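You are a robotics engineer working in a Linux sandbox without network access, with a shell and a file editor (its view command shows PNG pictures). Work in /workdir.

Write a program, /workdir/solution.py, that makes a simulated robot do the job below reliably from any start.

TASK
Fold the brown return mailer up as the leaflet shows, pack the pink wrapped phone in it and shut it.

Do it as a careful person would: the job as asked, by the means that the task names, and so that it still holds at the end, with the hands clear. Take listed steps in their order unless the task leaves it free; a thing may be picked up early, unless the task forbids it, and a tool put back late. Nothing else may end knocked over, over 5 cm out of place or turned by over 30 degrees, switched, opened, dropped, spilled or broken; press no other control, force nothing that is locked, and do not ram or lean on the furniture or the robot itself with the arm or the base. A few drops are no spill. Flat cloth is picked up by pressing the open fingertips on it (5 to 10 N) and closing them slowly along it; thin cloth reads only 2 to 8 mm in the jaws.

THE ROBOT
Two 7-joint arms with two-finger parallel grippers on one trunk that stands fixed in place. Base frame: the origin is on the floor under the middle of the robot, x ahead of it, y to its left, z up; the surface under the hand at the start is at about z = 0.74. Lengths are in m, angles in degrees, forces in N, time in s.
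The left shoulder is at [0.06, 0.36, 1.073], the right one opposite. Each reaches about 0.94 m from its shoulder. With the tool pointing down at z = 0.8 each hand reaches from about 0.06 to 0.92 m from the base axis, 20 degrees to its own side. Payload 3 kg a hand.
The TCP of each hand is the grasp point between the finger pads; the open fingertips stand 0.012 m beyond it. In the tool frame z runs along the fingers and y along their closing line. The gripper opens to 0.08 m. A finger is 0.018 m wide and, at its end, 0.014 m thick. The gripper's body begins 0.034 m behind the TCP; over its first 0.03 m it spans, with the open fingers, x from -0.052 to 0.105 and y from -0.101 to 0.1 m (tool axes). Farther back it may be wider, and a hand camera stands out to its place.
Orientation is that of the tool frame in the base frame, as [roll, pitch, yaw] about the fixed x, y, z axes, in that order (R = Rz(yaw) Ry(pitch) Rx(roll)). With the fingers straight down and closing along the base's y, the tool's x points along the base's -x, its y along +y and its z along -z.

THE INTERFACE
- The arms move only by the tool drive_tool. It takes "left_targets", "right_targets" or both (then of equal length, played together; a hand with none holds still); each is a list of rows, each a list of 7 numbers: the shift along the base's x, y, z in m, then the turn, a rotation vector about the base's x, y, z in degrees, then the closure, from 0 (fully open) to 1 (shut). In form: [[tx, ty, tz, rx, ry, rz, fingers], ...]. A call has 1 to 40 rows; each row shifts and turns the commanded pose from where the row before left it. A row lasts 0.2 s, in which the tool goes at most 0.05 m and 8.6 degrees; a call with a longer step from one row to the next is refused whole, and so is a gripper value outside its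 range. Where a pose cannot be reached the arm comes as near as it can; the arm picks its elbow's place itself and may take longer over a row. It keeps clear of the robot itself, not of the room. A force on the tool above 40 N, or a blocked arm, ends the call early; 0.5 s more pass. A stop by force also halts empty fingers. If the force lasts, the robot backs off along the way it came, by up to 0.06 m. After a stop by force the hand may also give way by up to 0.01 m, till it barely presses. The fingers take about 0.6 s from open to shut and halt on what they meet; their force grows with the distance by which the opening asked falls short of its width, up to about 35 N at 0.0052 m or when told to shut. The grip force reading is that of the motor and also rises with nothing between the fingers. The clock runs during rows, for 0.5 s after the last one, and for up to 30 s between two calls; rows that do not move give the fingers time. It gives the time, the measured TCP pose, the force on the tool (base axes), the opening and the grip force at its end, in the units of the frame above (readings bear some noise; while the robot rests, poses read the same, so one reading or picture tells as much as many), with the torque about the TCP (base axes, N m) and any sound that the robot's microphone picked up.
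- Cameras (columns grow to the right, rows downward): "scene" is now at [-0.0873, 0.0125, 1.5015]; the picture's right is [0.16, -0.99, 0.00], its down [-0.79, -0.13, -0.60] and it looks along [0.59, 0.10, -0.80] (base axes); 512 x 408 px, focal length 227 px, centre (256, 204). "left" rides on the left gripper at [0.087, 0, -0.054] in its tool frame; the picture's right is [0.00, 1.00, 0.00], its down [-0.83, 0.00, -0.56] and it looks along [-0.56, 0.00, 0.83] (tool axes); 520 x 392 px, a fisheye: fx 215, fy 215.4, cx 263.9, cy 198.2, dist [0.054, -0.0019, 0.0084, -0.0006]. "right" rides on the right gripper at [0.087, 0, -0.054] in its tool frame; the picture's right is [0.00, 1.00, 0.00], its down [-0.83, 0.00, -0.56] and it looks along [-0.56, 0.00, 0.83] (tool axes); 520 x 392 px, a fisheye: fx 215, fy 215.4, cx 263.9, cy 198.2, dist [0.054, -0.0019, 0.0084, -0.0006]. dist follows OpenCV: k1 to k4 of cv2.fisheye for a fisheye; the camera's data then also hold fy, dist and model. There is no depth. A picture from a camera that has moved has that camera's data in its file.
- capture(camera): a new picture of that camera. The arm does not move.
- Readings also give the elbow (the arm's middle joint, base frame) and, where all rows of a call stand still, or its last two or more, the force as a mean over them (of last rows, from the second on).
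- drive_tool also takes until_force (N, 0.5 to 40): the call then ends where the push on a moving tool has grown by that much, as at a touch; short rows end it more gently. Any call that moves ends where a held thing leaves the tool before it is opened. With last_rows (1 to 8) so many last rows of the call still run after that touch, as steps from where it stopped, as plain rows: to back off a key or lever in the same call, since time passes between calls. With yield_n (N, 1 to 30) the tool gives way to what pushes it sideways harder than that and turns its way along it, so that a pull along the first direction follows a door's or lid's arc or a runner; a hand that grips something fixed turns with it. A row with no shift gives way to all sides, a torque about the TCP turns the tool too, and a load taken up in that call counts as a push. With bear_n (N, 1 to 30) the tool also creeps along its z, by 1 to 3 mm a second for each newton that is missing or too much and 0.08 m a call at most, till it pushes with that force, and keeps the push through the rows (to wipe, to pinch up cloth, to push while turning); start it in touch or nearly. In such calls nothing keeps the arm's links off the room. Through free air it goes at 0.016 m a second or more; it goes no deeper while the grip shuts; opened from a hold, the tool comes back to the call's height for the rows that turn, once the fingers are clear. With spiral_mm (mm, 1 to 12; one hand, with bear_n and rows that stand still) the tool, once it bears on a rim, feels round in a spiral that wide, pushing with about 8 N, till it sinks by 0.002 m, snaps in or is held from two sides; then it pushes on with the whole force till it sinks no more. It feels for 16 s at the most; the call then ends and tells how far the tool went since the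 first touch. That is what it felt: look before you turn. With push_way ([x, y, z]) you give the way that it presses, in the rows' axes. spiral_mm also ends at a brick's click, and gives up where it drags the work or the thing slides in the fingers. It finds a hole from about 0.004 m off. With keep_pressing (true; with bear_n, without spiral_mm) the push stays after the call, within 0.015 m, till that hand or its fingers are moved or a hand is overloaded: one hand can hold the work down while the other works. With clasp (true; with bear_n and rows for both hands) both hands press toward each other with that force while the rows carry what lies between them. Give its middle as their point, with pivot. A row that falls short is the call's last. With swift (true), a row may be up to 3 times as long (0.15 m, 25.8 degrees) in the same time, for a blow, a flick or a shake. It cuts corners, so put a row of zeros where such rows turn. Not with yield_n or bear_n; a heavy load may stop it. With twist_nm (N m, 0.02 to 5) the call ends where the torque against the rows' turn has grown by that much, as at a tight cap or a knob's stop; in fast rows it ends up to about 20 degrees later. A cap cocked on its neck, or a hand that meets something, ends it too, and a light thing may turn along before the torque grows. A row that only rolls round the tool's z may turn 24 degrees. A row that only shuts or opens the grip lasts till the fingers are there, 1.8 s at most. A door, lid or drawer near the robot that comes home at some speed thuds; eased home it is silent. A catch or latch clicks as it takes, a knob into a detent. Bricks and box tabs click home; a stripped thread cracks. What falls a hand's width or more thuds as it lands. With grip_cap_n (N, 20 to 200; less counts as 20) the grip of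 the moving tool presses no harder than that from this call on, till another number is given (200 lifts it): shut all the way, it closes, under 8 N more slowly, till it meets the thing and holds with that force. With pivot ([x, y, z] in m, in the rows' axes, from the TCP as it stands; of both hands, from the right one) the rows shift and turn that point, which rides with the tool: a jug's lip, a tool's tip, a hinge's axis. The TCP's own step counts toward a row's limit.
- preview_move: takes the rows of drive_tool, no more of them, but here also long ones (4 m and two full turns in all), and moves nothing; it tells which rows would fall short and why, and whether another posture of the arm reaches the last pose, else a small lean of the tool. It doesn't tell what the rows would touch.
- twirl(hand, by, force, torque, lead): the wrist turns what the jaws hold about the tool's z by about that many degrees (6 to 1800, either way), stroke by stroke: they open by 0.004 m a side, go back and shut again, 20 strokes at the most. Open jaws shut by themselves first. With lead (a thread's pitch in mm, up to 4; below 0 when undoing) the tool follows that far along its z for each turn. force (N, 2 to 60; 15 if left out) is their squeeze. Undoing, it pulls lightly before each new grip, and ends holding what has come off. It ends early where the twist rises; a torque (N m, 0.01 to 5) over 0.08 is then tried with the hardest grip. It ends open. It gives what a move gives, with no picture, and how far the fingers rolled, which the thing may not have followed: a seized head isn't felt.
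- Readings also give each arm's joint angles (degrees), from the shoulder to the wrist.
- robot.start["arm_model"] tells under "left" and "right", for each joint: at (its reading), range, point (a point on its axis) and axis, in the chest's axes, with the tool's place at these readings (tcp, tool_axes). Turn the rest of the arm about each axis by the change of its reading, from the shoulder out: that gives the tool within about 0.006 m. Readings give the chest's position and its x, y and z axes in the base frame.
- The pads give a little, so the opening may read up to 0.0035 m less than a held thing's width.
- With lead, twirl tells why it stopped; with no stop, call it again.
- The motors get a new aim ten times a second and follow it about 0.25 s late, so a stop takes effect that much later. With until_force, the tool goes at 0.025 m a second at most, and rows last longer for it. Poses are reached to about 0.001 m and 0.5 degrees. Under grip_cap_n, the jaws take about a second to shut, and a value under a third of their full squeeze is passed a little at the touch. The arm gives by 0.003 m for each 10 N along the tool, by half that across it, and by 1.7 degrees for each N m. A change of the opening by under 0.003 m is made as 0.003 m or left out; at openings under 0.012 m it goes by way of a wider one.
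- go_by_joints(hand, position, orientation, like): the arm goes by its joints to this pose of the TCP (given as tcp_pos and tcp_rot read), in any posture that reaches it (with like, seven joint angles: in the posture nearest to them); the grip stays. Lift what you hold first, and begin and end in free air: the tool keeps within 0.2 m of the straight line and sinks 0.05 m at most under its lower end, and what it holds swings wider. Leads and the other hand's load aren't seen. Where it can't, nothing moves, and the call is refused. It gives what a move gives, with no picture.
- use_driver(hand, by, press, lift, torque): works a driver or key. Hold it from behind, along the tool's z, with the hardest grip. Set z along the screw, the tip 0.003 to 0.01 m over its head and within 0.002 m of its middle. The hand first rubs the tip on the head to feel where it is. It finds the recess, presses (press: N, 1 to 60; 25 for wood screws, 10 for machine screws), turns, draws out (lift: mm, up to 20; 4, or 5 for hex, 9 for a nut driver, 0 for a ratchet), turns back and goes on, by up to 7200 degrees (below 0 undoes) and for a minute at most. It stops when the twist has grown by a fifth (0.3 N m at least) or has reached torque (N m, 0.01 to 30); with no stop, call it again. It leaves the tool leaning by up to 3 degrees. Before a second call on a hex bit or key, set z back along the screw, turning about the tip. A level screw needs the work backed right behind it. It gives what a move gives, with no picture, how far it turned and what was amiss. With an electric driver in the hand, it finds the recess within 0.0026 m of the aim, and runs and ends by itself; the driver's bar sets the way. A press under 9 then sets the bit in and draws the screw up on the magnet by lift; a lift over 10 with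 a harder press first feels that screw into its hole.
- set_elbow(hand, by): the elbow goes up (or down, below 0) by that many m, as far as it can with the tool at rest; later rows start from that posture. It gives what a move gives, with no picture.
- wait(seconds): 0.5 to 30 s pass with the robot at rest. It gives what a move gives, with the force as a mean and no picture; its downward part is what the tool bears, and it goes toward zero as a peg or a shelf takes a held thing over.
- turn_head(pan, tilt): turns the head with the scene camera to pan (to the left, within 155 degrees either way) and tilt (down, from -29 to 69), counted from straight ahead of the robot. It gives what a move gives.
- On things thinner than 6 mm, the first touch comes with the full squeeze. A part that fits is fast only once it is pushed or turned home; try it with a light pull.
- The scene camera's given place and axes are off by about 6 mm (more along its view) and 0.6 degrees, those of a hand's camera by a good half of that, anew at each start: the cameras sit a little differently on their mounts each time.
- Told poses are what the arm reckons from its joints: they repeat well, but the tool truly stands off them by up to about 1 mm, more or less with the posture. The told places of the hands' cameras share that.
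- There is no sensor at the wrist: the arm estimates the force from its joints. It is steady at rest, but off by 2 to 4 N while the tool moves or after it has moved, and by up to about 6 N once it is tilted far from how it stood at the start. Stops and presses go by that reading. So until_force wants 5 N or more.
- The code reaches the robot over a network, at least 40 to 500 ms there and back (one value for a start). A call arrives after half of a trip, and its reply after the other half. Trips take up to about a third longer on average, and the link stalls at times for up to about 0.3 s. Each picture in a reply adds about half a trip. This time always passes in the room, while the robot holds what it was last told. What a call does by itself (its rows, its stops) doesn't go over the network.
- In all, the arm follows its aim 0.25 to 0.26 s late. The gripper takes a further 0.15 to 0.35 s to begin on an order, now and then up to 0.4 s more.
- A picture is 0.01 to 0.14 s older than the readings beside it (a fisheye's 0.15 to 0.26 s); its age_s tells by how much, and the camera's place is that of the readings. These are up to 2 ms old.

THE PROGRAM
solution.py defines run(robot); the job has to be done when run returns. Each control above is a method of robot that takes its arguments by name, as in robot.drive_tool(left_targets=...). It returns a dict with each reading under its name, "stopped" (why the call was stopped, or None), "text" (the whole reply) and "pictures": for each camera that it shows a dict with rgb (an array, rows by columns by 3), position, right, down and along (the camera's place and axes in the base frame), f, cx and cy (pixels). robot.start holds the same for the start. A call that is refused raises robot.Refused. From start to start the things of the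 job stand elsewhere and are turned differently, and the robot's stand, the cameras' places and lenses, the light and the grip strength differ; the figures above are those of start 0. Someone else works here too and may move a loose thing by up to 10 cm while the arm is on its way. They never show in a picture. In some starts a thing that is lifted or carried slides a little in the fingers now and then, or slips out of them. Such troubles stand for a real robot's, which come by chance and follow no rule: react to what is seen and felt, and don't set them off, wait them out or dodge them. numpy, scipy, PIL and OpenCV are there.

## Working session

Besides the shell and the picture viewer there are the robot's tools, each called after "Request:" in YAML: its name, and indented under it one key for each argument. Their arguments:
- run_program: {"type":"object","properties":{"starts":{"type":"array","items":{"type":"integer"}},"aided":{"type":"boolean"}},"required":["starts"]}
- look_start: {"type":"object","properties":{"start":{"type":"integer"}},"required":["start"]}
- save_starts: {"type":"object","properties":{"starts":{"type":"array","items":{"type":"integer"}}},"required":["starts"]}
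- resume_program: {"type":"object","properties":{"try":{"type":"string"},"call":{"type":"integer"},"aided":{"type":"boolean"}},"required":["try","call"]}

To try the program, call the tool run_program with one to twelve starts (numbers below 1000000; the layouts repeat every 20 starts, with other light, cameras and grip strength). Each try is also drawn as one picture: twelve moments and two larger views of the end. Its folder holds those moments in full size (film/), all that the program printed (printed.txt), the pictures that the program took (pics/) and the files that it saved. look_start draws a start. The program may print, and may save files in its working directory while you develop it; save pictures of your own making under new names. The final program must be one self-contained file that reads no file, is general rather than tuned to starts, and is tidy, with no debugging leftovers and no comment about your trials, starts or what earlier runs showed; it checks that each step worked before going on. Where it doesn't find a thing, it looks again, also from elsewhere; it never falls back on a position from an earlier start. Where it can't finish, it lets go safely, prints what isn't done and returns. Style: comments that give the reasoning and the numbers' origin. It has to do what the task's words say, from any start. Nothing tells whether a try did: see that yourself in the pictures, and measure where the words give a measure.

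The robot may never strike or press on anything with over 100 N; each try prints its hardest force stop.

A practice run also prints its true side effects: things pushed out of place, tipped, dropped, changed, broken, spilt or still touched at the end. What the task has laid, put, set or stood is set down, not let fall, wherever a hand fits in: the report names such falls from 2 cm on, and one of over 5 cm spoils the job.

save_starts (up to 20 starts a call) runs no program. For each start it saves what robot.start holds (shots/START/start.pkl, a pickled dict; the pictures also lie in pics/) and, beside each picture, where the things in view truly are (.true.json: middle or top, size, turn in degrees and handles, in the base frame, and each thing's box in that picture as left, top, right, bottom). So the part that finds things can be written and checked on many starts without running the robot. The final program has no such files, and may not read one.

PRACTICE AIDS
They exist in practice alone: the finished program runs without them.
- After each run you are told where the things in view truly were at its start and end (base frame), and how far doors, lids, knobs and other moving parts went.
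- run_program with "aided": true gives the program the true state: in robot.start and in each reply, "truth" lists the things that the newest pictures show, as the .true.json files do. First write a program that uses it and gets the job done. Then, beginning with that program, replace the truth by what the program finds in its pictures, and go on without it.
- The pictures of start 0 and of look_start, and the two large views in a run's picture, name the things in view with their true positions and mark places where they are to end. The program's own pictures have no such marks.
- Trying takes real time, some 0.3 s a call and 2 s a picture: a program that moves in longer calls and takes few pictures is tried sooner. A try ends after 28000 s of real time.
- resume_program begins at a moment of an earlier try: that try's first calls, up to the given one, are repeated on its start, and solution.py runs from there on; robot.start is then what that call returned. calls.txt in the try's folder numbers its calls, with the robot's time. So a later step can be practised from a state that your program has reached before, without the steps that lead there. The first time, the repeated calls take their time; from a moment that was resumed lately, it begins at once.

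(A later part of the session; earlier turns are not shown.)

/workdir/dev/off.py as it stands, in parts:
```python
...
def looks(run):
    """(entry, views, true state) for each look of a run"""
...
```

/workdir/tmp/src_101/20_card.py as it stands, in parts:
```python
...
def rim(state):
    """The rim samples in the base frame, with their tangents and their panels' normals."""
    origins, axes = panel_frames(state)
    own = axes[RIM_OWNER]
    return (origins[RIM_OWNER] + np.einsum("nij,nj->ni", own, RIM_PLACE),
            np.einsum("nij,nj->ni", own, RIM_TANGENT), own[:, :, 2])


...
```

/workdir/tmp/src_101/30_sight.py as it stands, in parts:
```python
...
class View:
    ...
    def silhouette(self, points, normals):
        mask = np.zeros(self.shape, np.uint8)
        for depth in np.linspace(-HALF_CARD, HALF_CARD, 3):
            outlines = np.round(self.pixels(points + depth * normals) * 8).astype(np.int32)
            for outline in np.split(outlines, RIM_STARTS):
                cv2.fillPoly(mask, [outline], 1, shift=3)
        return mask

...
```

Request:
run_program:
  starts: [2,10,15,18]
  aided: true

```text
start 2: the program ran to its end; ended at 997 s after 523 calls; force stops 2, the hardest at 45 N; side effects: none; picture: runs/102_start2/film.png
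truly, at the start (base frame, m): brown return mailer middle [0.411, 0.101, 0.741], turned -28.0 degrees; pink wrapped phone middle [0.456, -0.101, 0.751], turned 1.0 degrees; brown return mailer inside top [0.413, 0.105, 0.743], turned -28.0 degrees; brown return mailer tuck flap middle [0.513, 0.291, 0.741], turned to -0.0 degrees (shut 90.0, open 0.0); brown return mailer lid middle [0.48, 0.231, 0.741], turned to -0.0 degrees (shut 90.0, open 0.0); brown return mailer left lid wing middle [0.395, 0.278, 0.741], turned to 0.0 degrees (shut 90.0, open 0.0); brown return mailer right inner wall middle [0.558, 0.023, 0.741], turned to 0.0 degrees (shut 90.0, open 0.0); brown return mailer right front ear middle [0.476, -0.015, 0.741], turned to -0.0 degrees (shut 90.0, open 0.0); brown return mailer right wall top middle [0.536, 0.035, 0.741], turned to 0.0 degrees (shut 90.0, open 0.0); brown return mailer right lid wing middle [0.567, 0.186, 0.741], turned to 0.0 degrees (shut 90.0, open 0.0); brown return mailer right outer wall middle [0.513, 0.047, 0.741], turned to -0.0 degrees (shut 90.0, open 0.0); brown return mailer back wall middle [0.446, 0.167, 0.741], turned to -0.0 degrees (shut 90.0, open 0.0); leaflet middle [0.726, 0.158, 0.873], turned -99.0 degrees; brown return mailer left back ear middle [0.347, 0.218, 0.741], turned to 0.0 degrees (shut 90.0, open 0.0); red front shell middle [0.464, -0.318, 0.751], turned -90.0 degrees; tape dispenser middle [0.81, -0.23, 0.776], turned -98.0 degrees
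truly, at the end (base frame, m): brown return mailer middle [0.38, 0.091, 0.741], turned -90.0 degrees; pink wrapped phone middle [0.374, 0.08, 0.754], turned 90.0 degrees; brown return mailer inside top [0.384, 0.091, 0.743], turned -90.0 degrees; brown return mailer left lid wing middle [0.384, 0.169, 0.813], turned to 103.3 degrees (shut 90.0, open 0.0); brown return mailer right lid wing middle [0.384, 0.012, 0.813], turned to 103.3 degrees (shut 90.0, open 0.0); brown return mailer left wall top middle [0.38, 0.181, 0.787], turned to 87.8 degrees (shut 90.0, open 0.0); brown return mailer right wall top middle [0.381, 0.0, 0.787], turned to 87.2 degrees (shut 90.0, open 0.0); brown return mailer tuck flap middle [0.343, 0.09, 0.853], turned to 62.0 degrees (shut 90.0, open 0.0); brown return mailer left outer wall middle [0.38, 0.184, 0.764], turned to 89.4 degrees (shut 90.0, open 0.0); brown return mailer lid middle [0.396, 0.091, 0.822], turned to 43.1 degrees (shut 90.0, open 0.0); brown return mailer right outer wall middle [0.381, -0.003, 0.764], turned to 89.4 degrees (shut 90.0, open 0.0); brown return mailer front wall middle [0.328, 0.09, 0.764], turned to 89.4 degrees (shut 90.0, open 0.0); red front shell middle [0.464, -0.318, 0.751], turned -90.0 degrees; white keypad middle [0.324, -0.318, 0.756], turned -90.0 degrees; leaflet middle [0.726, 0.158, 0.873], turned -99.0 degrees; green keypad board middle [0.464, -0.403, 0.754], turned -90.0 degrees
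truly, parts that move: brown return mailer tuck flap turns from 90 (shut) to 0 (open) degrees: -0 at the start, -0 to 117.8 on the way, 62 at the end; brown return mailer lid turns from 90 (shut) to 0 (open) degrees: -0 at the start, -61.2 to 73.4 on the way, 43.1 at the end; brown return mailer left lid wing turns from 90 (shut) to 0 (open) degrees: 0 at the start, -0.3 to 172 on the way, 103.3 at the end; brown return mailer right inner wall turns from 90 (shut) to 0 (open) degrees: 0 at the start, 0 to 108.2 on the way, 91.9 at the end; brown return mailer right front ear turns from 90 (shut) to 0 (open) degrees: -0 at the start, -22.3 to 167.1 on the way, 89.4 at the end; brown return mailer right wall top turns from 90 (shut) to 0 (open) degrees: 0 at the start, 0 to 99 on the way, 87.2 at the end; brown return mailer right lid wing turns from 90 (shut) to 0 (open) degrees: 0 at the start, 0 to 172 on the way, 103.3 at the end; brown return mailer right outer wall turns from 90 (shut) to 0 (open) degrees: -0 at the start, -0 to 90.6 on the way, 89.4 at the end
  spots ['410,110', '445,90', '360,90'] tab 740.3,740.3
 2:n49 411,101,-28   ; 2:n82 410,110,-0   ; 3:n106 410,112,-0   fwall=85/86; 4:n135 410,112,-1   bwall=86/88; 5:n159 447,90,-91   ; 6:n193 447,90,-91   Rfear=88/88 Rbear=86/85; 7:n226 447,90,-91   Lfear=97/87 Lbear=90/86; 8:n275 447,90,-91   ; 9:n321 445,90,-91   ;Trying again to pack the phone: a pose is out of reach
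 10:n361 360,91,-90   ; 11:n395 363,93,-93 err -0.3,0.1,-0.9  Rwing=89/104; 12:n425 366,91,-90 err 0.8,-0.4,-0.9  tuck=57/61 Rwing=90/103 Lwing=107/104;Trying again to shut the lid: stopped in row 9 (left hand): the force on the tool passed its limit at 42 N (the readings are from after the stop); the commanded pose is now the measured one
 13:n459 354,90,-90   lid=73/73 Rwing=91/103;Trying again to shut the lid: stopped in row 3 (left hand): the force on the tool passed its limit at 45 N (the readings are from after the stop); the commanded pose is now the measured one
 13:n481 369,90,-90   lid=42/43 Rwing=85/103 Lwing=89/103;Trying again to shut the lid: a pose is out of reach
 13:n500 375,89,-90   lid=42/43 Rwing=85/103 Lwing=89/103;Trying again to shut the lid: a pose is out of reach
 13:n523 381,90,-90   lid=42/43 Rwing=85/103 Lwing=90/103;NOT DONE shut the lid it does not work after several tries

start 10: the program ran to its end; ended at 1036 s after 600 calls; force stops 0; side effects: none; picture: runs/102_start10/film.png
truly, at the start (base frame, m): brown return mailer middle [0.405, 0.091, 0.741], turned 21.0 degrees; pink wrapped phone middle [0.396, -0.156, 0.751], turned -97.0 degrees; brown return mailer inside top [0.404, 0.095, 0.743], turned 21.0 degrees; brown return mailer right lid wing middle [0.442, 0.265, 0.741], turned to 0.0 degrees (shut 90.0, open 0.0); brown return mailer right back ear middle [0.483, 0.2, 0.741], turned to 0.0 degrees (shut 90.0, open 0.0); brown return mailer lid middle [0.352, 0.227, 0.741], turned to -0.0 degrees (shut 90.0, open 0.0); brown return mailer tuck flap middle [0.327, 0.292, 0.741], turned to -0.0 degrees (shut 90.0, open 0.0); brown return mailer back wall middle [0.378, 0.16, 0.741], turned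 to -0.0 degrees (shut 90.0, open 0.0); brown return mailer right wall top middle [0.537, 0.143, 0.741], turned to 0.0 degrees (shut 90.0, open 0.0); brown return mailer right outer wall middle [0.513, 0.134, 0.741], turned to -0.0 degrees (shut 90.0, open 0.0); brown return mailer right inner wall middle [0.561, 0.152, 0.741], turned to 0.0 degrees (shut 90.0, open 0.0); brown return mailer right front ear middle [0.536, 0.064, 0.741], turned to -0.0 degrees (shut 90.0, open 0.0); brown return mailer left lid wing middle [0.26, 0.193, 0.741], turned to 0.0 degrees (shut 90.0, open 0.0); leaflet middle [0.733, 0.088, 0.873], turned -88.0 degrees; brown return mailer left back ear middle [0.275, 0.118, 0.741], turned to 0.0 degrees (shut 90.0, open 0.0); brown return mailer front wall middle [0.432, 0.022, 0.741], turned to 0.0 degrees (shut 90.0, open 0.0)
truly, at the end (base frame, m): brown return mailer inside top [0.383, 0.092, 0.743], turned -89.0 degrees; brown return mailer right wall top middle [0.38, 0.002, 0.787], turned to 83.5 degrees (shut 90.0, open 0.0); brown return mailer left wall top middle [0.377, 0.182, 0.787], turned to 84.6 degrees (shut 90.0, open 0.0); brown return mailer right outer wall middle [0.38, -0.001, 0.764], turned to 89.4 degrees (shut 90.0, open 0.0); brown return mailer right lid wing middle [0.379, 0.012, 0.768], turned to 95.2 degrees (shut 90.0, open 0.0); brown return mailer right inner wall middle [0.379, 0.006, 0.766], turned to 95.5 degrees (shut 90.0, open 0.0); brown return mailer left outer wall middle [0.377, 0.186, 0.764], turned to 89.4 degrees (shut 90.0, open 0.0); brown return mailer left lid wing middle [0.377, 0.171, 0.769], turned to 103.3 degrees (shut 90.0, open 0.0); brown return mailer left inner wall middle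 [0.378, 0.179, 0.765], turned to 94.4 degrees (shut 90.0, open 0.0); brown return mailer lid middle [0.379, 0.092, 0.784], turned to 91.1 degrees (shut 90.0, open 0.0); brown return mailer back wall middle [0.429, 0.093, 0.764], turned to 91.5 degrees (shut 90.0, open 0.0); brown return mailer front wall middle [0.327, 0.092, 0.764], turned to 89.0 degrees (shut 90.0, open 0.0); white keypad middle [0.324, -0.368, 0.756], turned -90.0 degrees; red front shell middle [0.464, -0.368, 0.751], turned -90.0 degrees; leaflet middle [0.733, 0.088, 0.873], turned -88.0 degrees; magnifying glass middle [0.76, 0.41, 0.749], turned -173.0 degrees
truly, parts that move: brown return mailer right lid wing turns from 90 (shut) to 0 (open) degrees: 0 at the start, -0.5 to 172 on the way, 95.2 at the end; brown return mailer right back ear turns from 90 (shut) to 0 (open) degrees: 0 at the start, -25.7 to 161 on the way, 89.4 at the end; brown return mailer lid turns from 90 (shut) to 0 (open) degrees: -0 at the start, -63.6 to 91.1 on the way, 91.1 at the end; brown return mailer tuck flap turns from 90 (shut) to 0 (open) degrees: -0 at the start, -0 to 117.4 on the way, 88.3 at the end; brown return mailer back wall turns from 90 (shut) to 0 (open) degrees: -0 at the start, -0 to 146.8 on the way, 91.5 at the end; brown return mailer right wall top turns from 90 (shut) to 0 (open) degrees: 0 at the start, 0 to 98.9 on the way, 83.5 at the end; brown return mailer right outer wall turns from 90 (shut) to 0 (open) degrees: -0 at the start, -0 to 90.6 on the way, 89.4 at the end; brown return mailer right inner wall turns from 90 (shut) to 0 (open) degrees: 0 at the start, 0 to 107.9 on the way, 95.5 at the end
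  spots ['430,110', '425,50', '390,90'] tab 740.2,740.3
 2:n63 405,92,22   ;Trying again to slide the blank to a free spot: stopped in row 1 (left hand): the arm was blocked (arm near the robot's body); the commanded pose is now the measured one
 2:n81 406,92,22   ;Trying again to slide the blank to a free spot: stopped in row 1 (left hand): the arm was blocked (arm near the robot's body); the commanded pose is now the measured one
 2:n96 406,92,22   ;Trying again to slide the blank to a free spot: stopped in row 1 (left hand): the arm was blocked (arm near the robot's body); the commanded pose is now the measured one
 2:n111 406,92,22   ;Trying again to slide the blank to a free spot: stopped in row 1 (left hand): the arm was blocked (arm near the robot's body); the commanded pose is now the measured one
 2:n126 406,92,22   ; 2:n145 397,99,14   ; 2:n166 397,99,14   ; 2:n185 430,110,0   ; 3:n203 430,110,0   fwall=0/0; 3:n226 430,112,0   fwall=86/87; 4:n256 430,112,-0   bwall=87/87; 5:n281 430,49,-90   ; 6:n309 429,50,-90   Rfear=94/88 Rbear=88/84; 7:n337 430,50,-90   Rfear=95/88 Lfear=88/90 Lbear=84/83; 8:n380 437,54,-94   ; 9:n432 435,55,-94   ; 10:n467 390,91,-90   ; 11:n499 394,93,-93   Rwing=90/104; 12:n529 399,90,-90   tuck=51/60 Rwing=91/103 Lwing=105/104; 13:n562 389,92,-90   lid=79/78 tuck=84/99 Rwing=91/104 Lwing=91/103; 13:n592 379,92,-89 err -10.8,0.3,0.9  lid=83/91;DONE

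start 15: the program ran to its end; ended at 1009 s after 539 calls; force stops 0; side effects: none; picture: runs/102_start15/film.png
truly, at the start (base frame, m): brown return mailer middle [0.594, 0.06, 0.741], turned 30.0 degrees; pink wrapped phone middle [0.818, -0.062, 0.751], turned 150.0 degrees; brown return mailer inside top [0.592, 0.064, 0.743], turned 30.0 degrees; brown return mailer tuck flap middle [0.487, 0.247, 0.741], turned to -0.0 degrees (shut 90.0, open 0.0); brown return mailer lid middle [0.521, 0.187, 0.741], turned to -0.0 degrees (shut 90.0, open 0.0); brown return mailer left lid wing middle [0.435, 0.14, 0.741], turned to 0.0 degrees (shut 90.0, open 0.0); brown return mailer back wall middle [0.557, 0.125, 0.741], turned to -0.0 degrees (shut 90.0, open 0.0); brown return mailer right lid wing middle [0.605, 0.237, 0.741], turned to 0.0 degrees (shut 90.0, open 0.0); brown return mailer left back ear middle [0.461, 0.067, 0.741], turned to 0.0 degrees (shut 90.0, open 0.0); brown return mailer right back ear middle [0.655, 0.179, 0.741], turned to 0.0 degrees (shut 90.0, open 0.0); brown return mailer left outer wall middle [0.493, 0.002, 0.741], turned to -0.0 degrees (shut 90.0, open 0.0); brown return mailer left wall top middle [0.471, -0.011, 0.741], turned to -0.0 degrees (shut 90.0, open 0.0); brown return mailer left inner wall middle [0.449, -0.023, 0.741], turned to -0.0 degrees (shut 90.0, open 0.0); brown return mailer right outer wall middle [0.694, 0.118, 0.741], turned to -0.0 degrees (shut 90.0, open 0.0); brown return mailer right wall top middle [0.717, 0.131, 0.741], turned to 0.0 degrees (shut 90.0, open 0.0); brown return mailer front wall middle [0.631, -0.004, 0.741], turned to 0.0 degrees (shut 90.0, open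 0.0)
truly, at the end (base frame, m): brown return mailer right wall top middle [0.426, 0.0, 0.787], turned to 82.5 degrees (shut 90.0, open 0.0); brown return mailer left wall top middle [0.413, 0.18, 0.787], turned to 88.4 degrees (shut 90.0, open 0.0); brown return mailer right outer wall middle [0.426, -0.003, 0.764], turned to 89.4 degrees (shut 90.0, open 0.0); brown return mailer right lid wing middle [0.425, 0.011, 0.769], turned to 100.6 degrees (shut 90.0, open 0.0); brown return mailer right inner wall middle [0.425, 0.004, 0.766], turned to 96.5 degrees (shut 90.0, open 0.0); brown return mailer left outer wall middle [0.413, 0.183, 0.764], turned to 89.3 degrees (shut 90.0, open 0.0); brown return mailer left lid wing middle [0.414, 0.168, 0.769], turned to 103.3 degrees (shut 90.0, open 0.0); brown return mailer left inner wall middle [0.413, 0.176, 0.765], turned to 90.7 degrees (shut 90.0, open 0.0); brown return mailer lid middle [0.42, 0.09, 0.785], turned to 91.3 degrees (shut 90.0, open 0.0); brown return mailer front wall middle [0.368, 0.086, 0.764], turned to 89.4 degrees (shut 90.0, open 0.0); brown return mailer back wall middle [0.47, 0.094, 0.764], turned to 90.9 degrees (shut 90.0, open 0.0); magnifying glass middle [0.672, 0.544, 0.749], turned -128.0 degrees
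truly, parts that move: brown return mailer tuck flap turns from 90 (shut) to 0 (open) degrees: -0 at the start, -0 to 120 on the way, 88 at the end; brown return mailer lid turns from 90 (shut) to 0 (open) degrees: -0 at the start, -62 to 91.3 on the way, 91.3 at the end; brown return mailer left lid wing turns from 90 (shut) to 0 (open) degrees: 0 at the start, -0.4 to 172 on the way, 103.3 at the end; brown return mailer back wall turns from 90 (shut) to 0 (open) degrees: -0 at the start, -0 to 146 on the way, 90.9 at the end; brown return mailer right lid wing turns from 90 (shut) to 0 (open) degrees: 0 at the start, -0.4 to 172 on the way, 100.6 at the end; brown return mailer left back ear turns from 90 (shut) to 0 (open) degrees: 0 at the start, -23.3 to 161.5 on the way, 89.4 at the end; brown return mailer right back ear turns from 90 (shut) to 0 (open) degrees: 0 at the start, -23.3 to 162.7 on the way, 89.4 at the end; brown return mailer left outer wall turns from 90 (shut) to 0 (open) degrees: -0 at the start, -0.6 to 90.6 on the way, 89.3 at the end
  spots ['490,120', '515,110', '430,90'] tab 740.3,739.4
 2:n57 594,61,30   ; 2:n79 489,120,-0   ; 3:n103 490,124,-1   fwall=84/86 Rfear=3/-11; 4:n132 489,123,-1   bwall=85/87 Rfear=3/-11; 5:n158 520,111,-90   Rfear=2/-11; 6:n193 520,110,-90   Rfear=82/88 Rbear=88/86; 7:n225 521,110,-90   Rfear=81/88 Lfear=94/88 Lbear=87/85; 8:n270 520,111,-90   ; 9:n314 518,111,-90   ; 10:n345 430,90,-90  s0.80 Rtop=96/82; 11:n373 433,95,-94   Rtop=96/82 Rwing=90/104; 12:n406 436,92,-90   tuck=60/62 Rtop=96/82 Rwing=91/103 Lwing=103/104; 13:n440 428,91,-88  s0.80 lid=75/78 tuck=86/99 Rtop=97/82 Lwing=90/103; 13:n476 418,90,-87 err -8.6,-0.7,1.5 s0.78 lid=75/77 Rtop=97/82 Lwing=90/103; 13:n508 421,90,-86  s0.77 lid=81/91 Rtop=97/82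 Lwing=91/103; 13:n539 421,90,-86  s0.78 lid=81/91 Rtop=97/82 Lwing=91/103;DONE

start 18: the program ran to its end; ended at 1219 s after 716 calls; force stops 1, the hardest at 40 N; side effects: none; picture: runs/102_start18/film.png
truly, at the start (base frame, m): brown return mailer middle [0.59, 0.121, 0.741], turned 167.0 degrees; pink wrapped phone middle [0.801, -0.131, 0.751], turned -29.0 degrees; brown return mailer inside top [0.589, 0.117, 0.743], turned 167.0 degrees; brown return mailer right front ear middle [0.497, 0.217, 0.741], turned to -0.0 degrees (shut 90.0, open 0.0); brown return mailer right wall top middle [0.452, 0.152, 0.741], turned to 0.0 degrees (shut 90.0, open 0.0); brown return mailer right inner wall middle [0.427, 0.158, 0.741], turned to 0.0 degrees (shut 90.0, open 0.0); brown return mailer right outer wall middle [0.477, 0.147, 0.741], turned to -0.0 degrees (shut 90.0, open 0.0); brown return mailer front wall middle [0.607, 0.193, 0.741], turned to 0.0 degrees (shut 90.0, open 0.0); brown return mailer tuck flap middle [0.542, -0.089, 0.741], turned to -0.0 degrees (shut 90.0, open 0.0); brown return mailer right back ear middle [0.465, 0.075, 0.741], turned to 0.0 degrees (shut 90.0, open 0.0); brown return mailer lid middle [0.558, -0.022, 0.741], turned to -0.0 degrees (shut 90.0, open 0.0); brown return mailer right lid wing middle [0.462, -0.002, 0.741], turned to 0.0 degrees (shut 90.0, open 0.0); brown return mailer back wall middle [0.574, 0.049, 0.741], turned to -0.0 degrees (shut 90.0, open 0.0); brown return mailer left front ear middle [0.715, 0.167, 0.741], turned to -0.0 degrees (shut 90.0, open 0.0); brown return mailer left lid wing middle [0.653, -0.045, 0.741], turned to 0.0 degrees (shut 90.0, open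 0.0); brown return mailer left outer wall middle [0.703, 0.095, 0.741], turned to -0.0 degrees (shut 90.0, open 0.0)
truly, at the end (base frame, m): brown return mailer right wall top middle [0.454, 0.048, 0.787], turned to 81.5 degrees (shut 90.0, open 0.0); brown return mailer left wall top middle [0.479, 0.226, 0.787], turned to 89.9 degrees (shut 90.0, open 0.0); brown return mailer right outer wall middle [0.453, 0.044, 0.764], turned to 89.4 degrees (shut 90.0, open 0.0); brown return mailer left outer wall middle [0.48, 0.23, 0.764], turned to 89.4 degrees (shut 90.0, open 0.0); brown return mailer right inner wall middle [0.454, 0.051, 0.766], turned to 97.5 degrees (shut 90.0, open 0.0); brown return mailer right lid wing middle [0.455, 0.059, 0.769], turned to 100.5 degrees (shut 90.0, open 0.0); brown return mailer left lid wing middle [0.477, 0.215, 0.769], turned to 103.3 degrees (shut 90.0, open 0.0); brown return mailer left inner wall middle [0.479, 0.223, 0.765], turned to 89.2 degrees (shut 90.0, open 0.0); brown return mailer lid middle [0.467, 0.137, 0.784], turned to 91.5 degrees (shut 90.0, open 0.0); brown return mailer back wall middle [0.517, 0.13, 0.764], turned to 91.2 degrees (shut 90.0, open 0.0); brown return mailer front wall middle [0.415, 0.144, 0.764], turned to 89.3 degrees (shut 90.0, open 0.0); magnifying glass middle [0.672, 0.615, 0.749], turned -128.0 degrees; leaflet middle [0.872, 0.361, 0.873], turned -43.0 degrees
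truly, parts that move: brown return mailer right front ear turns from 90 (shut) to 0 (open) degrees: -0 at the start, -27.9 to 170.5 on the way, 89.4 at the end; brown return mailer right wall top turns from 90 (shut) to 0 (open) degrees: 0 at the start, 0 to 98.8 on the way, 81.5 at the end; brown return mailer right inner wall turns from 90 (shut) to 0 (open) degrees: 0 at the start, 0 to 108.2 on the way, 97.5 at the end; brown return mailer right outer wall turns from 90 (shut) to 0 (open) degrees: -0 at the start, -0 to 90.6 on the way, 89.4 at the end; brown return mailer front wall turns from 90 (shut) to 0 (open) degrees: 0 at the start, 0 to 146.4 on the way, 89.3 at the end; brown return mailer tuck flap turns from 90 (shut) to 0 (open) degrees: -0 at the start, -0.4 to 118.1 on the way, 87.9 at the end; brown return mailer right back ear turns from 90 (shut) to 0 (open) degrees: 0 at the start, -22 to 160.5 on the way, 89.4 at the end; brown return mailer lid turns from 90 (shut) to 0 (open) degrees: -0 at the start, -61.8 to 91.5 on the way, 91.5 at the end
  spots ['510,170', '455,260', '460,130'] tab 740.2,740.7
Trying again to slide the blank to a free spot: the phone is not in the jaws
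 2:n50 591,123,167  s0.80 ; 2:n74 591,123,167  s0.80 ;  glance 1.0,2.1,0.4 -> 2.6,1.6,0.4; 2:n93 613,111,142  s0.76 ; 2:n119 623,102,133  s0.75 ; 2:n142 635,74,98  s0.78 ; 2:n165 629,49,68 err 1.3,2.3,0.0 s0.71 ; 2:n186 625,42,53 err 1.8,2.4,0.5 s0.78 ; 2:n210 508,173,0   ;Trying again to raise the front wall: stopped in row 23 (left hand): the force on the tool passed its limit at 40 N (the readings are from after the stop); the commanded pose is now the measured one
 3:n234 507,202,-1   fwall=25/27; 3:n255 508,203,-1   fwall=86/87; 4:n285 508,202,-1   fwall=81/87 bwall=82/86; 5:n309 460,262,-90   ; 6:n343 462,262,-90   Rfear=88/89 Rbear=77/84; 7:n371 462,263,-90   Rbear=77/84 Lfear=89/86 Lbear=87/85; 8:n421 462,264,-90   ; 9:n463 461,265,-90   Rtop=94/81; 10:n498 460,129,-90  s0.78 Rtop=96/81; 11:n527 464,131,-94   Rtop=96/81 Rwing=83/104; 11:n557 469,133,-96   Rtop=96/82 Rwing=81/104; 11:n586 472,136,-100   Rtop=96/82 Rwing=78/104; 11:n615 476,139,-103   Rtop=96/82 Rwing=110/104; 12:n646 480,135,-100   tuck=57/60 Rtop=96/82 Lwing=106/104; 13:n681 471,138,-99   lid=71/73 Rtop=96/82 Lwing=91/103; 13:n716 468,139,-98 err -1.6,2.5,0.8  lid=82/92 Rtop=96/82;DONE
```

```bash
cd /workdir; ls runs | tail -4; cat tmp/lg.py; python3 tmp/lg.py 102_start2 425 460 | grep -v go_b
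```

```text
102_start10
102_start15
102_start18
102_start2
import sys,json,glob,numpy as np
from scipy.spatial.transform import Rotation
run=(glob.glob('/workdir/runs/'+sys.argv[1])+glob.glob('/workdir/runs/'+sys.argv[1]+'*'))[0]; a,b=int(sys.argv[2]),int(sys.argv[3])
SHORT={'left ':'L','right ':'R','front ':'f','back ':'b','outer wall':'out','inner wall':'inn','wall top':'top','lid wing':'wing','tuck flap':'tuck'}
def short(n):
    n=n.replace('brown return mailer ','')
    for k,v in SHORT.items(): n=n.replace(k,v)
    return n
f=lambda v,d=0:','.join('%.*f'%(d,x) for x in v)
shown={}; M=None; prev={}
for l in open(run+'/log.jsonl'):
    e=json.loads(l); ch=[]
    for t in e.get('truth',[]):
        k=short(t['name'])
        if k=='brown return mailer': M=t
        if 'now' in t and abs(t['now']-shown.get(k,0))>1.5 and e['n']>=a: ch.append('%s=%d'%(k,round(t['now']))); shown[k]=t['now']
    if not a<=e['n']<=b or 'left_tcp_pos' not in e or e['call']=='capture': continue
    o=np.array([0,0,740.]); R=np.eye(3)
    if M and '-b' not in sys.argv: o[:2]=np.multiply(M['centre'][:2],1000); R=Rotation.from_euler('z',M['yaw'],degrees=True).as_matrix()
    s=''
    for h in('left','right'):
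        x='%s:%s F%s w%.0f'%(h[0],f(R.T@(np.multiply(e[h+'_tcp_pos'],1000)-o)),f(R.T@e[h+'_ft_force']),1000*e[h+'_gripper_width'])
        if '-q' in sys.argv: x+=' q'+f(e[h+'_joint angles'])
        if x!=prev.get(h): s+=x+' '
        prev[h]=x
    print(e['n'],e['call'][:4],'%.0f'%e['t'],s,*ch,'|',M and f([*np.multiply(M['centre'][:2],1000),M['yaw']]),*[x[:200] for x in e['extra'] if x!='stopped: no' and 'joints allow' not in x])
428 driv 832 l:-225,53,278 F-0,2,-1 w80 r:160,32,221 F-1,1,-1 w80  | 365,91,-89
429 driv 833 l:-288,69,336 F1,1,-1 w80 r:160,32,221 F-0,1,-0 w80  | 365,91,-89
430 driv 836 l:-288,69,336 F0,-0,-0 w80 r:81,53,224 F-1,2,-1 w60  | 365,91,-89
433 driv 841 l:-288,69,336 F-1,-0,-1 w80 r:2,73,226 F2,3,-1 w60  | 365,91,-89
440 driv 857 l:-290,57,336 F-1,-1,0 w80 r:-2,-52,104 F-0,0,1 w60  tuck=63 lid=58 | 372,90,-90
441 driv 860 l:0,35,70 F-2,4,4 w59 r:-1,-54,104 F-1,-2,-1 w60  | 374,91,-89
442 driv 862 l:-0,35,68 F-1,2,2 w59 r:-1,-80,96 F0,1,-3 w60  tuck=61 | 373,91,-89
443 driv 864 l:-0,35,68 F-0,5,0 w59 r:-2,-57,74 F0,-4,-1 w60  tuck=108 | 374,91,-89
444 driv 866 l:0,35,65 F-2,5,3 w59 r:-1,-57,68 F1,-1,-2 w60  tuck=111 lid=61 | 375,91,-89
445 driv 867 l:-0,34,61 F-2,6,6 w60 r:-2,-59,64 F1,-1,-2 w60  tuck=109 lid=65 | 375,91,-89
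446 driv 868 l:0,35,57 F-1,6,5 w60 r:-1,-62,64 F0,-1,-1 w60  tuck=102 lid=69 | 375,91,-89
447 driv 870 l:0,35,54 F-1,5,6 w60 r:-1,-62,64 F0,3,-2 w60  lid=72 | 374,91,-89
448 driv 872 l:0,35,54 F-1,3,4 w59 r:-1,-135,107 F1,-0,-4 w60  | 373,91,-89
449 driv 874 l:1,44,63 F3,0,1 w72 r:1,-116,107 F0,1,-3 w60  lid=73 | 354,91,-90 stopped in row 9 (left hand): the force on the tool passed its limit at 42 N (the readings are from after the stop); the commanded pose is now the measured one
450 driv 876 l:1,44,63 F1,1,-1 w80  | 354,91,-90
451 driv 879 l:0,59,220 F-1,1,-2 w80  | 354,91,-90
452 driv 880 l:0,59,220 F-1,0,-1 w80 r:1,-116,107 F0,1,-3 w74  | 354,91,-90
453 driv 883 l:0,58,220 F-1,1,-1 w80 r:2,-141,220 F0,1,-3 w74  | 354,91,-90
454 driv 885 l:0,58,220 F-0,1,-1 w80 r:2,-132,220 F-0,1,-3 w74  | 354,91,-90
455 driv 887 l:-79,52,220 F0,2,-1 w80 r:82,-42,220 F-1,2,-2 w80  | 354,91,-90
456 driv 889 l:-159,46,220 F1,0,-0 w80 r:162,46,220 F-0,2,-1 w80  | 354,91,-90
460 driv 893 l:-224,62,278 F0,-0,-0 w80 r:162,46,220 F-0,1,-0 w80  | 354,91,-90
```

View /workdir/runs/102_start15/film.png

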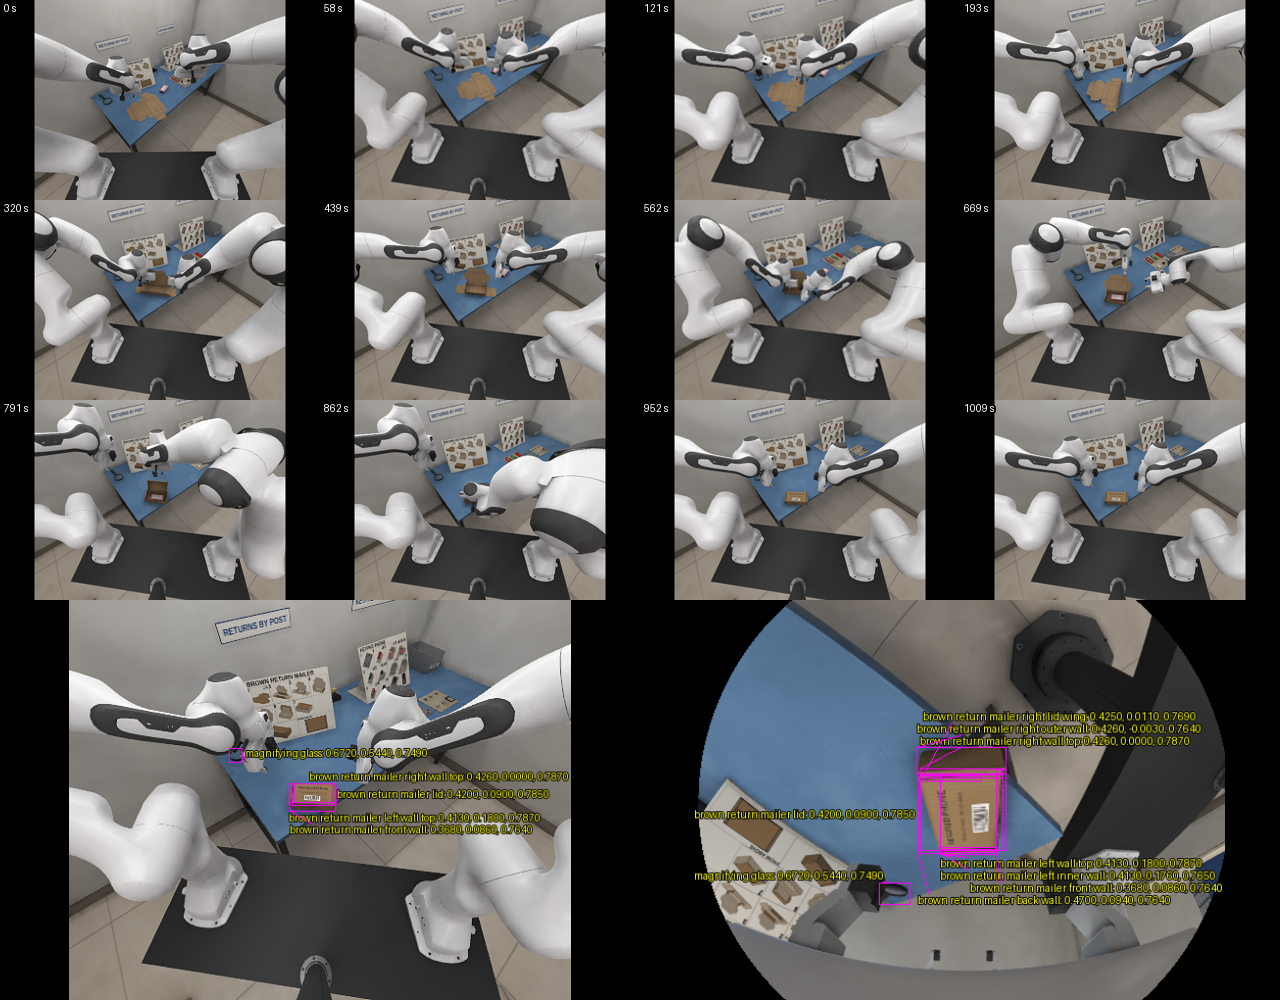

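```bash
cd /workdir; python3 tmp/lg.py 102_start10 540 590 | grep -v go_b | cut -c1-150; echo; python3 tmp/lg.py 102_start15 418 505 | grep -v go_b | grep -v ",22[0-9] F" | cut -c1-150
```

```text
544 driv 957 l:-289,27,336 F-1,3,-0 w80 r:0,-51,106 F-3,1,2 w60  tuck=62 lid=57 | 403,91,-90
545 driv 960 l:1,36,69 F0,0,4 w59 r:2,-53,106 F-1,1,0 w60  tuck=60 | 405,91,-91
546 driv 962 l:1,36,68 F-0,-0,5 w59 r:3,-79,97 F-1,1,-2 w60  | 405,92,-91
547 driv 964 l:1,36,68 F-0,2,3 w59 r:2,-57,75 F-3,-4,0 w60  tuck=108 | 406,92,-91
548 driv 965 l:1,35,64 F-1,1,6 w59 r:3,-56,68 F-2,-2,-0 w60  tuck=114 lid=61 | 407,92,-91
549 driv 966 l:1,35,61 F-1,1,6 w59 r:3,-58,65 F-1,-2,1 w60  tuck=110 lid=65 | 407,92,-91
550 driv 967 l:1,35,57 F-1,2,7 w59 r:3,-61,63 F-2,-3,0 w60  tuck=103 lid=69 | 407,92,-91
551 driv 968 l:1,35,54 F-2,2,7 w60 r:3,-62,64 F-0,0,-0 w60  tuck=101 lid=72 | 407,92,-91
552 driv 970 l:2,35,53 F-1,1,4 w59 r:1,-136,107 F-1,2,-1 w60  | 406,92,-90
553 driv 972 l:2,36,58 F-2,7,24 w72 r:0,-122,107 F-2,2,-1 w60  lid=81 tuck=97 Rwing=99 | 392,91,-90
554 driv 975 l:1,38,113 F-0,0,1 w72 r:1,-119,106 F-2,2,-1 w60  lid=78 Rwing=104 | 390,92,-90
557 driv 980 l:2,38,221 F-1,1,1 w72 r:1,-120,220 F-1,2,-0 w60  | 390,92,-90
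558 driv 982 l:-78,24,221 F0,2,1 w80 r:81,-55,220 F-1,1,-1 w80  | 390,92,-90
559 driv 985 l:-159,10,221 F-1,2,1 w80 r:162,10,220 F1,1,-1 w80  | 390,92,-90
563 driv 988 l:-224,25,278 F-1,1,1 w80 r:162,10,220 F0,1,-1 w80  | 390,92,-90
564 driv 989 l:-289,40,336 F-1,2,-2 w80 r:162,10,220 F0,2,-0 w80  | 390,92,-90
565 driv 991 l:-288,40,336 F-1,2,-1 w80 r:81,-31,220 F0,2,-2 w60  | 390,92,-90
566 driv 994 l:-289,40,336 F-0,2,-0 w80 r:1,-73,220 F-2,1,-1 w60  | 390,92,-90
569 driv 1001 l:-289,40,336 F-0,2,-0 w80 r:-0,-72,120 F-1,2,-1 w60  | 390,92,-90
575 driv 1009 r:-1,-49,104 F-2,1,-1 w60  | 390,92,-90
576 driv 1013 l:-1,41,69 F-2,0,3 w59  | 390,92,-90
577 driv 1014 l:-2,41,67 F-2,-1,2 w59 r:-0,-76,96 F-3,1,-1 w60  | 390,92,-90
578 driv 1016 l:-2,42,67 F-2,1,2 w59 r:-1,-50,76 F-3,-2,2 w60  | 390,92,-90
579 driv 1018 l:-2,42,63 F-2,1,4 w59 r:-1,-51,69 F-0,-5,4 w60  lid=82 | 390,92,-90
580 driv 1019 l:-2,42,59 F-1,3,6 w59 r:-1,-51,68 F-1,-2,11 w60  | 390,92,-90
581 driv 1020 l:-2,41,55 F-1,1,4 w59 r:-1,-53,68 F0,2,11 w60  | 390,92,-90
582 driv 1021 l:-1,41,52 F-1,1,4 w59 r:-1,-55,67 F-2,1,9 w60  | 390,92,-90
583 driv 1022 l:-2,41,52 F-1,-1,3 w59 r:0,-130,106 F-2,2,-2 w60  lid=75 tuck=100 | 390,92,-90
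584 driv 1025 l:-1,24,50 F1,2,3 w72 r:0,-130,106 F-3,1,0 w60  lid=91 tuck=88 | 390,92,-90
585 driv 1027 l:-2,27,113 F-0,-0,-2 w72  | 390,92,-90
587 driv 1030 l:-1,28,221 F1,-1,-1 w72 r:0,-130,220 F-2,1,-0 w60  | 390,92,-90
588 driv 1032 l:-81,19,221 F-0,1,1 w80 r:79,-60,220 F0,1,-0 w80  | 390,92,-90
589 driv 1035 l:-161,10,221 F-1,-0,1 w80 r:158,10,220 F-0,1,-2 w80  | 390,92,-90

419 driv 800 l:-290,-11,336 F0,2,0 w80 r:-3,-50,105 F-0,3,4 w60  tuck=64 lid=58 | 441,90,-90
420 driv 803 l:-1,35,70 F2,1,7 w59 r:-3,-54,105 F-1,3,1 w60  tuck=62 lid=56 | 446,90,-89
421 driv 804 l:-2,35,68 F1,1,5 w59 r:-4,-81,97 F-1,3,1 w60  lid=58 | 445,90,-89
422 driv 807 l:-1,36,67 F2,2,2 w59 r:-2,-57,75 F-1,-1,1 w60  tuck=108 | 445,91,-90
423 driv 808 l:-1,36,64 F2,2,6 w60 r:-2,-56,68 F-1,-1,0 w60  tuck=112 lid=61 | 445,91,-90
424 driv 810 l:-1,35,61 F4,2,7 w60 r:-0,-58,65 F-1,-1,-0 w60  tuck=110 lid=65 | 446,91,-90
425 driv 811 l:-2,35,56 F2,2,7 w60 r:-2,-61,64 F-1,-2,0 w60  tuck=104 lid=70 | 446,90,-90
426 driv 812 l:-2,35,56 F3,2,9 w60 r:-2,-63,64 F-1,2,-0 w60  tuck=102 | 446,90,-90
427 driv 814 l:-2,36,54 F2,3,5 w60 r:-1,-134,107 F0,2,-1 w60  lid=72 | 444,90,-90
428 driv 816 l:-1,38,58 F-1,6,22 w71 r:-3,-119,107 F0,1,-1 w60  lid=81 tuck=97 Rwing=99 | 429,90,-89
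429 driv 818 l:-1,40,114 F2,0,1 w71 r:-2,-117,106 F0,1,-1 w60  lid=78 Rwing=104 | 427,91,-89
445 driv 846 l:-289,8,336 F2,3,1 w80 r:80,-31,219 F-1,2,1 w60  | 427,91,-89
451 driv 856 l:-289,8,336 F1,1,-0 w80 r:0,-70,122 F-0,2,0 w60  | 427,91,-89
458 driv 867 l:-289,8,336 F1,2,1 w80 r:-2,-46,103 F-0,1,-1 w60  | 427,91,-89
459 driv 870 l:-2,44,69 F3,-0,1 w60 r:-1,-46,103 F-1,1,-1 w60  | 427,91,-89
460 driv 871 l:-2,44,67 F2,1,1 w60 r:-0,-71,96 F-1,1,-0 w60  | 427,91,-89
461 driv 874 l:-2,44,68 F2,1,1 w60 r:-1,-48,75 F0,-1,2 w60  | 427,91,-89
462 driv 875 l:-2,45,63 F2,4,3 w60 r:-2,-48,69 F0,-4,4 w60  lid=82 | 427,91,-89
463 driv 876 l:-3,45,59 F2,3,3 w60 r:-2,-48,68 F2,0,9 w60  | 427,91,-89
464 driv 878 l:-2,45,55 F2,2,2 w60 r:-2,-49,68 F1,3,12 w60  | 427,91,-89
465 driv 879 l:-2,44,52 F3,1,2 w60 r:-2,-52,68 F1,3,9 w60  | 427,91,-89
466 driv 881 r:-0,-126,106 F0,2,0 w60  lid=74 tuck=100 | 427,91,-89
467 driv 883 l:-1,32,57 F-1,7,22 w72 r:-0,-127,106 F-0,2,-0 w60  lid=82 tuck=97 | 427,91,-89
468 driv 885 l:-2,32,113 F2,2,-0 w72 r:-0,-127,106 F0,2,0 w60  lid=77 tuck=99 | 427,91,-89
479 driv 902 l:-289,8,336 F2,3,0 w80 r:80,-40,219 F0,3,0 w60  | 427,91,-89
480 driv 905 l:-289,8,336 F2,3,-0 w80 r:2,-79,219 F-0,2,0 w60  | 427,91,-89
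484 driv 913 l:-289,8,336 F2,1,0 w80 r:2,-80,123 F-1,1,0 w60  | 427,91,-89
491 driv 924 l:-289,17,336 F2,1,1 w80 r:-1,-51,102 F-0,2,-0 w60  | 423,90,-88
492 driv 928 l:-2,38,69 F3,1,2 w59 r:-1,-51,102 F0,2,-0 w60  | 423,90,-88
493 driv 929 l:-2,38,67 F2,0,1 w59 r:-1,-77,95 F0,2,0 w60  | 423,90,-88
494 driv 932 l:-1,35,67 F2,4,-0 w59 r:-1,-57,74 F2,-2,1 w60  lid=79 | 427,91,-87
495 driv 933 l:-1,36,64 F2,3,3 w59 r:-1,-57,67 F2,-4,2 w60  tuck=95 lid=83 | 427,91,-87
496 driv 934 l:-1,37,60 F2,3,3 w59 r:-1,-56,64 F2,-0,1 w60  lid=85 | 426,91,-87
497 driv 936 l:-1,36,56 F2,0,2 w59 r:-1,-57,63 F2,1,1 w60  tuck=93 | 425,90,-87
498 driv 937 l:-2,37,53 F3,1,2 w59 r:-1,-59,63 F2,2,0 w60  | 424,90,-87
499 driv 938 l:-2,37,52 F3,1,1 w59 r:-2,-133,106 F-1,2,0 w60  | 424,90,-87
500 driv 941 l:-1,26,50 F2,0,3 w72 r:-4,-128,106 F-0,2,0 w60  lid=91 tuck=88 | 419,90,-86
501 driv 943 l:-1,29,113 F1,1,0 w72  | 419,90,-86
```

```bash
cd /workdir; export OMP_NUM_THREADS=1; cat tmp/v1.py; cat dev/off.py; python3 tmp/v1.py 102_start15 539
```

```text
exec(open('/workdir/dev/off.py').read())
run,n=sys.argv[1],int(sys.argv[2])
for e,views,t,T in looks(run):
    if e['n']==n:
        w=Watch.__new__(Watch); w.box=e['box']; w.loose=e['loose']; r=w.locate(views) if e['tag']=='locate' else fit(views,e['box'],dict(x=3.,y=3.,yaw=1.),(7,5,3,3))
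        s=r.state if r else e['box']
        print(e['tag'],r and r.support(),' '.join('%s %d>%d/%d'%(TN[k],e['box'][k],s[k],t[k]) for k in CREASES if k in e['loose'] or abs(s[k]-t[k])>4))
        rows=[]
        for st in (s,t):
            ims=[]
            for v in views:
                im=draw(v,st,3); p=v.pixels(rim(st)[0])*3; c=((p.min(0)+p.max(0))/2).astype(int); h=int(max(np.ptp(p,axis=0))/2+15)
                im=cv2.getRectSubPix(im,(2*h,2*h),tuple(map(float,c))); ims.append(cv2.resize(im,(430,430),interpolation=cv2.INTER_AREA))
            rows.append(np.hstack(ims))
        cv2.imwrite('/workdir/tmp/v.png',np.vstack(rows))
import sys,json,glob,os,time
exec(''.join(open(f).read() for f in sorted(glob.glob('/workdir/src/*.py'))))
exec(open('/workdir/dev/hook.py').read())
def loadrun(run):
    """list of (n, camera, picture, hands, truth)"""
    run=glob.glob('/workdir/runs/'+run)[0]
    L=[json.loads(l) for l in open(run+'/log.jsonl')]
    pics=[f for f in sorted(glob.glob(run+'/pics/*.png'),key=lambda f:int(os.path.basename(f).split('_')[0])) if not os.path.basename(f).startswith('000')]
    out=[]; T={}; last=None; k=0
    for e in L:
        for t in e.get('truth',[]): T[short(t['name'])]=t
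        if 'left_tcp_pos' in e: last=e
        if e['call']=='capture':
            f=pics[k]; k+=1
            assert e['camera'] in f,(e['camera'],f)
            c=json.load(open(f[:-4]+'.json')); c['rgb']=cv2.cvtColor(cv2.imread(f),cv2.COLOR_BGR2RGB)
            hands={h:Pose(np.multiply(last[h+'_tcp_pos'],1000),Rotation.from_euler('xyz',last[h+'_tcp_rot'],degrees=True).as_matrix(),1000*last[h+'_gripper_width']) for h in HANDS}
            out.append((e['n'],e['camera'],c,hands,dict(T)))
    return out
def newmounts(): return {c:np.zeros(6) for c in MOUNT_SPREAD}
def draw(view,state,scale=2,reach=3):
    im=cv2.resize(view.picture['rgb'][...,::-1],None,fx=scale,fy=scale,interpolation=cv2.INTER_CUBIC)
    hid=cv2.resize(view.hidden.astype(np.uint8),None,fx=scale,fy=scale,interpolation=cv2.INTER_NEAREST)>0
    im[hid]=im[hid]*0.6
    idx,P,ac,d=view.edges(*rim(state),reach)
    for p,dd in zip(view.pixels(P),d):
        cv2.circle(im,tuple(np.round((p+.5)*scale-.5).astype(int)),1,(0,255,0) if abs(dd)<1.5 else (0,0,255),-1)
    return im
import pickle
def looks(run):
    """(entry, views, true state) for each look of a run"""
    D=loadrun(run); f=open(glob.glob('/workdir/runs/'+run)[0]+'/looks.pkl','rb'); out=[]
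    while True:
        try: e=pickle.load(f)
        except EOFError: break
        d=[x for x in D if e['n']-2<=x[0]<=e['n']]
        if len(d)<3: continue
        out.append((e,[View(c,p,h,e['mounts']) for n,c,p,h,T in d],truestate(d[-1][4],e['box']) if 'brown return mailer' in d[-1][4] else None,d[-1][4]))
    return out
_j=open('/workdir/dev/job.py').read(); exec(_j[:_j.index('CHEAT=False')])
def mktable(top,things):
    tb=Table.__new__(Table); tb.top,tb.things,tb.shape=top,things.copy(),top.shape; tb.cells=block_points(tb.CORNER,tb.FAR_CORNER,tb.CELL).reshape(*tb.shape,3); tb.inside=tb.signed_distance(tb.top); tb.disregard([vec(0,-750)[None]],1); return tb
locate 0.7811023622047244 lid 91>80/91 tuck 90>82/88 Rtop 96>96/82 Rfear 83>84/89 Rbear 84>84/89 Rwing 92>92/100 Lbear 82>82/89 Lwing 92>90/103
```

View /workdir/tmp/v.png

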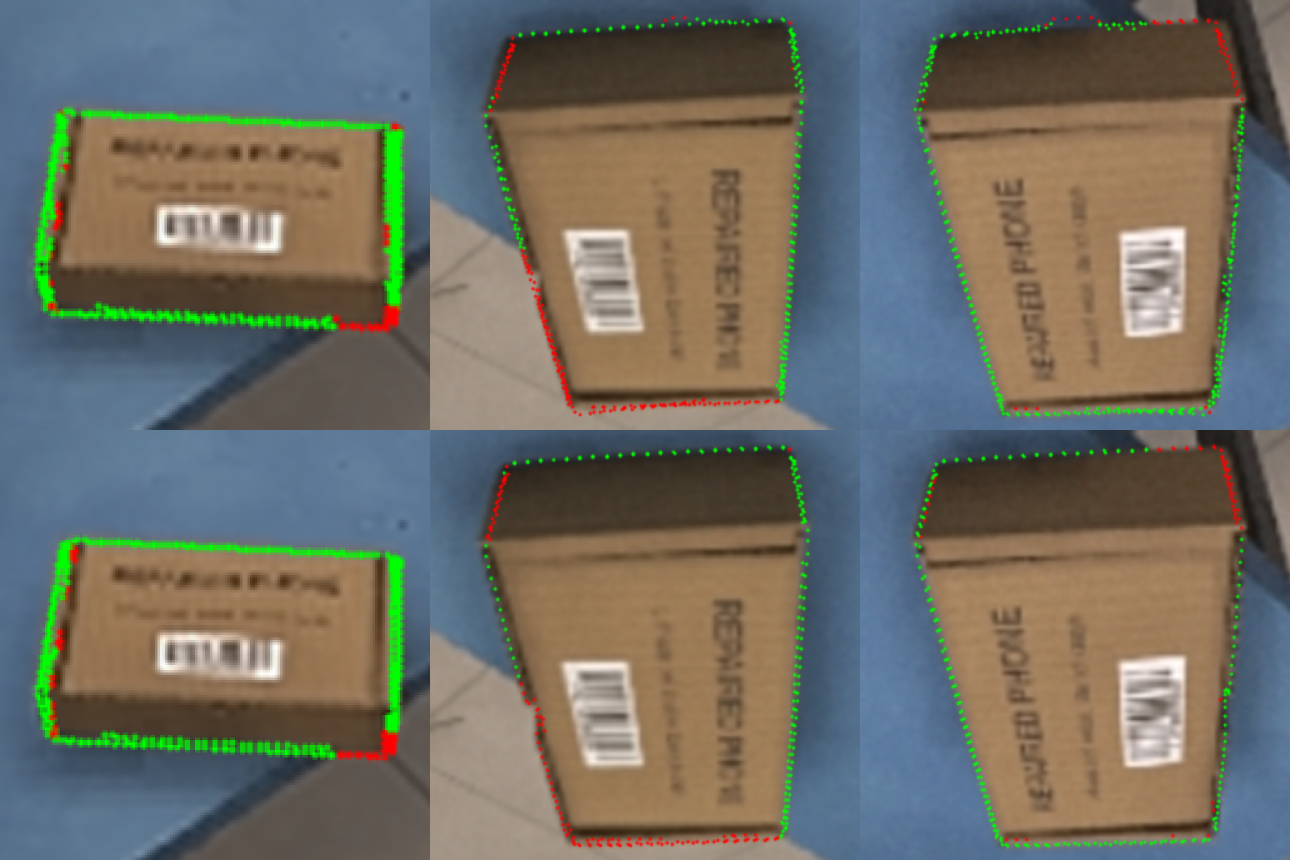

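```bash
cd /workdir; export OMP_NUM_THREADS=1; cat > tmp/br.py <<'P'
exec(open('/workdir/dev/off.py').read())
rows=[]
for run,n in (('102_start15',539),('102_start18',586),('102_start10',529)):
    for e,views,t,T in looks(run):
        if e['n']==n:
            v=views[1]; b=np.clip(v.brown/1.6*255,0,255).astype(np.uint8)
            rows.append(np.vstack([v.picture['rgb'][...,::-1],cv2.applyColorMap(b,cv2.COLORMAP_JET)]))
            p,_,nn=rim(t); s=v.silhouette(p,nn)>0; print(run,np.percentile(v.brown[s&~v.hidden],[10,50,90]).round(2).tolist(),np.histogram(v.brown[~s&~v.hidden],np.arange(0.4,1.3,.1))[0])
cv2.imwrite('tmp/v.png',np.hstack(rows))
P
python3 tmp/br.py
```

```text
102_start15 [0.69, 1.04, 1.08] [ 1307 24843 23994  2381   159   153   878   224]
102_start18 [0.76, 1.0, 1.08] [ 1159 19107 18049  4010   257   389   929   297]
102_start10 [0.61, 1.0, 1.12] [  615 19413 18063  4007  1372   995   969  1318]
```

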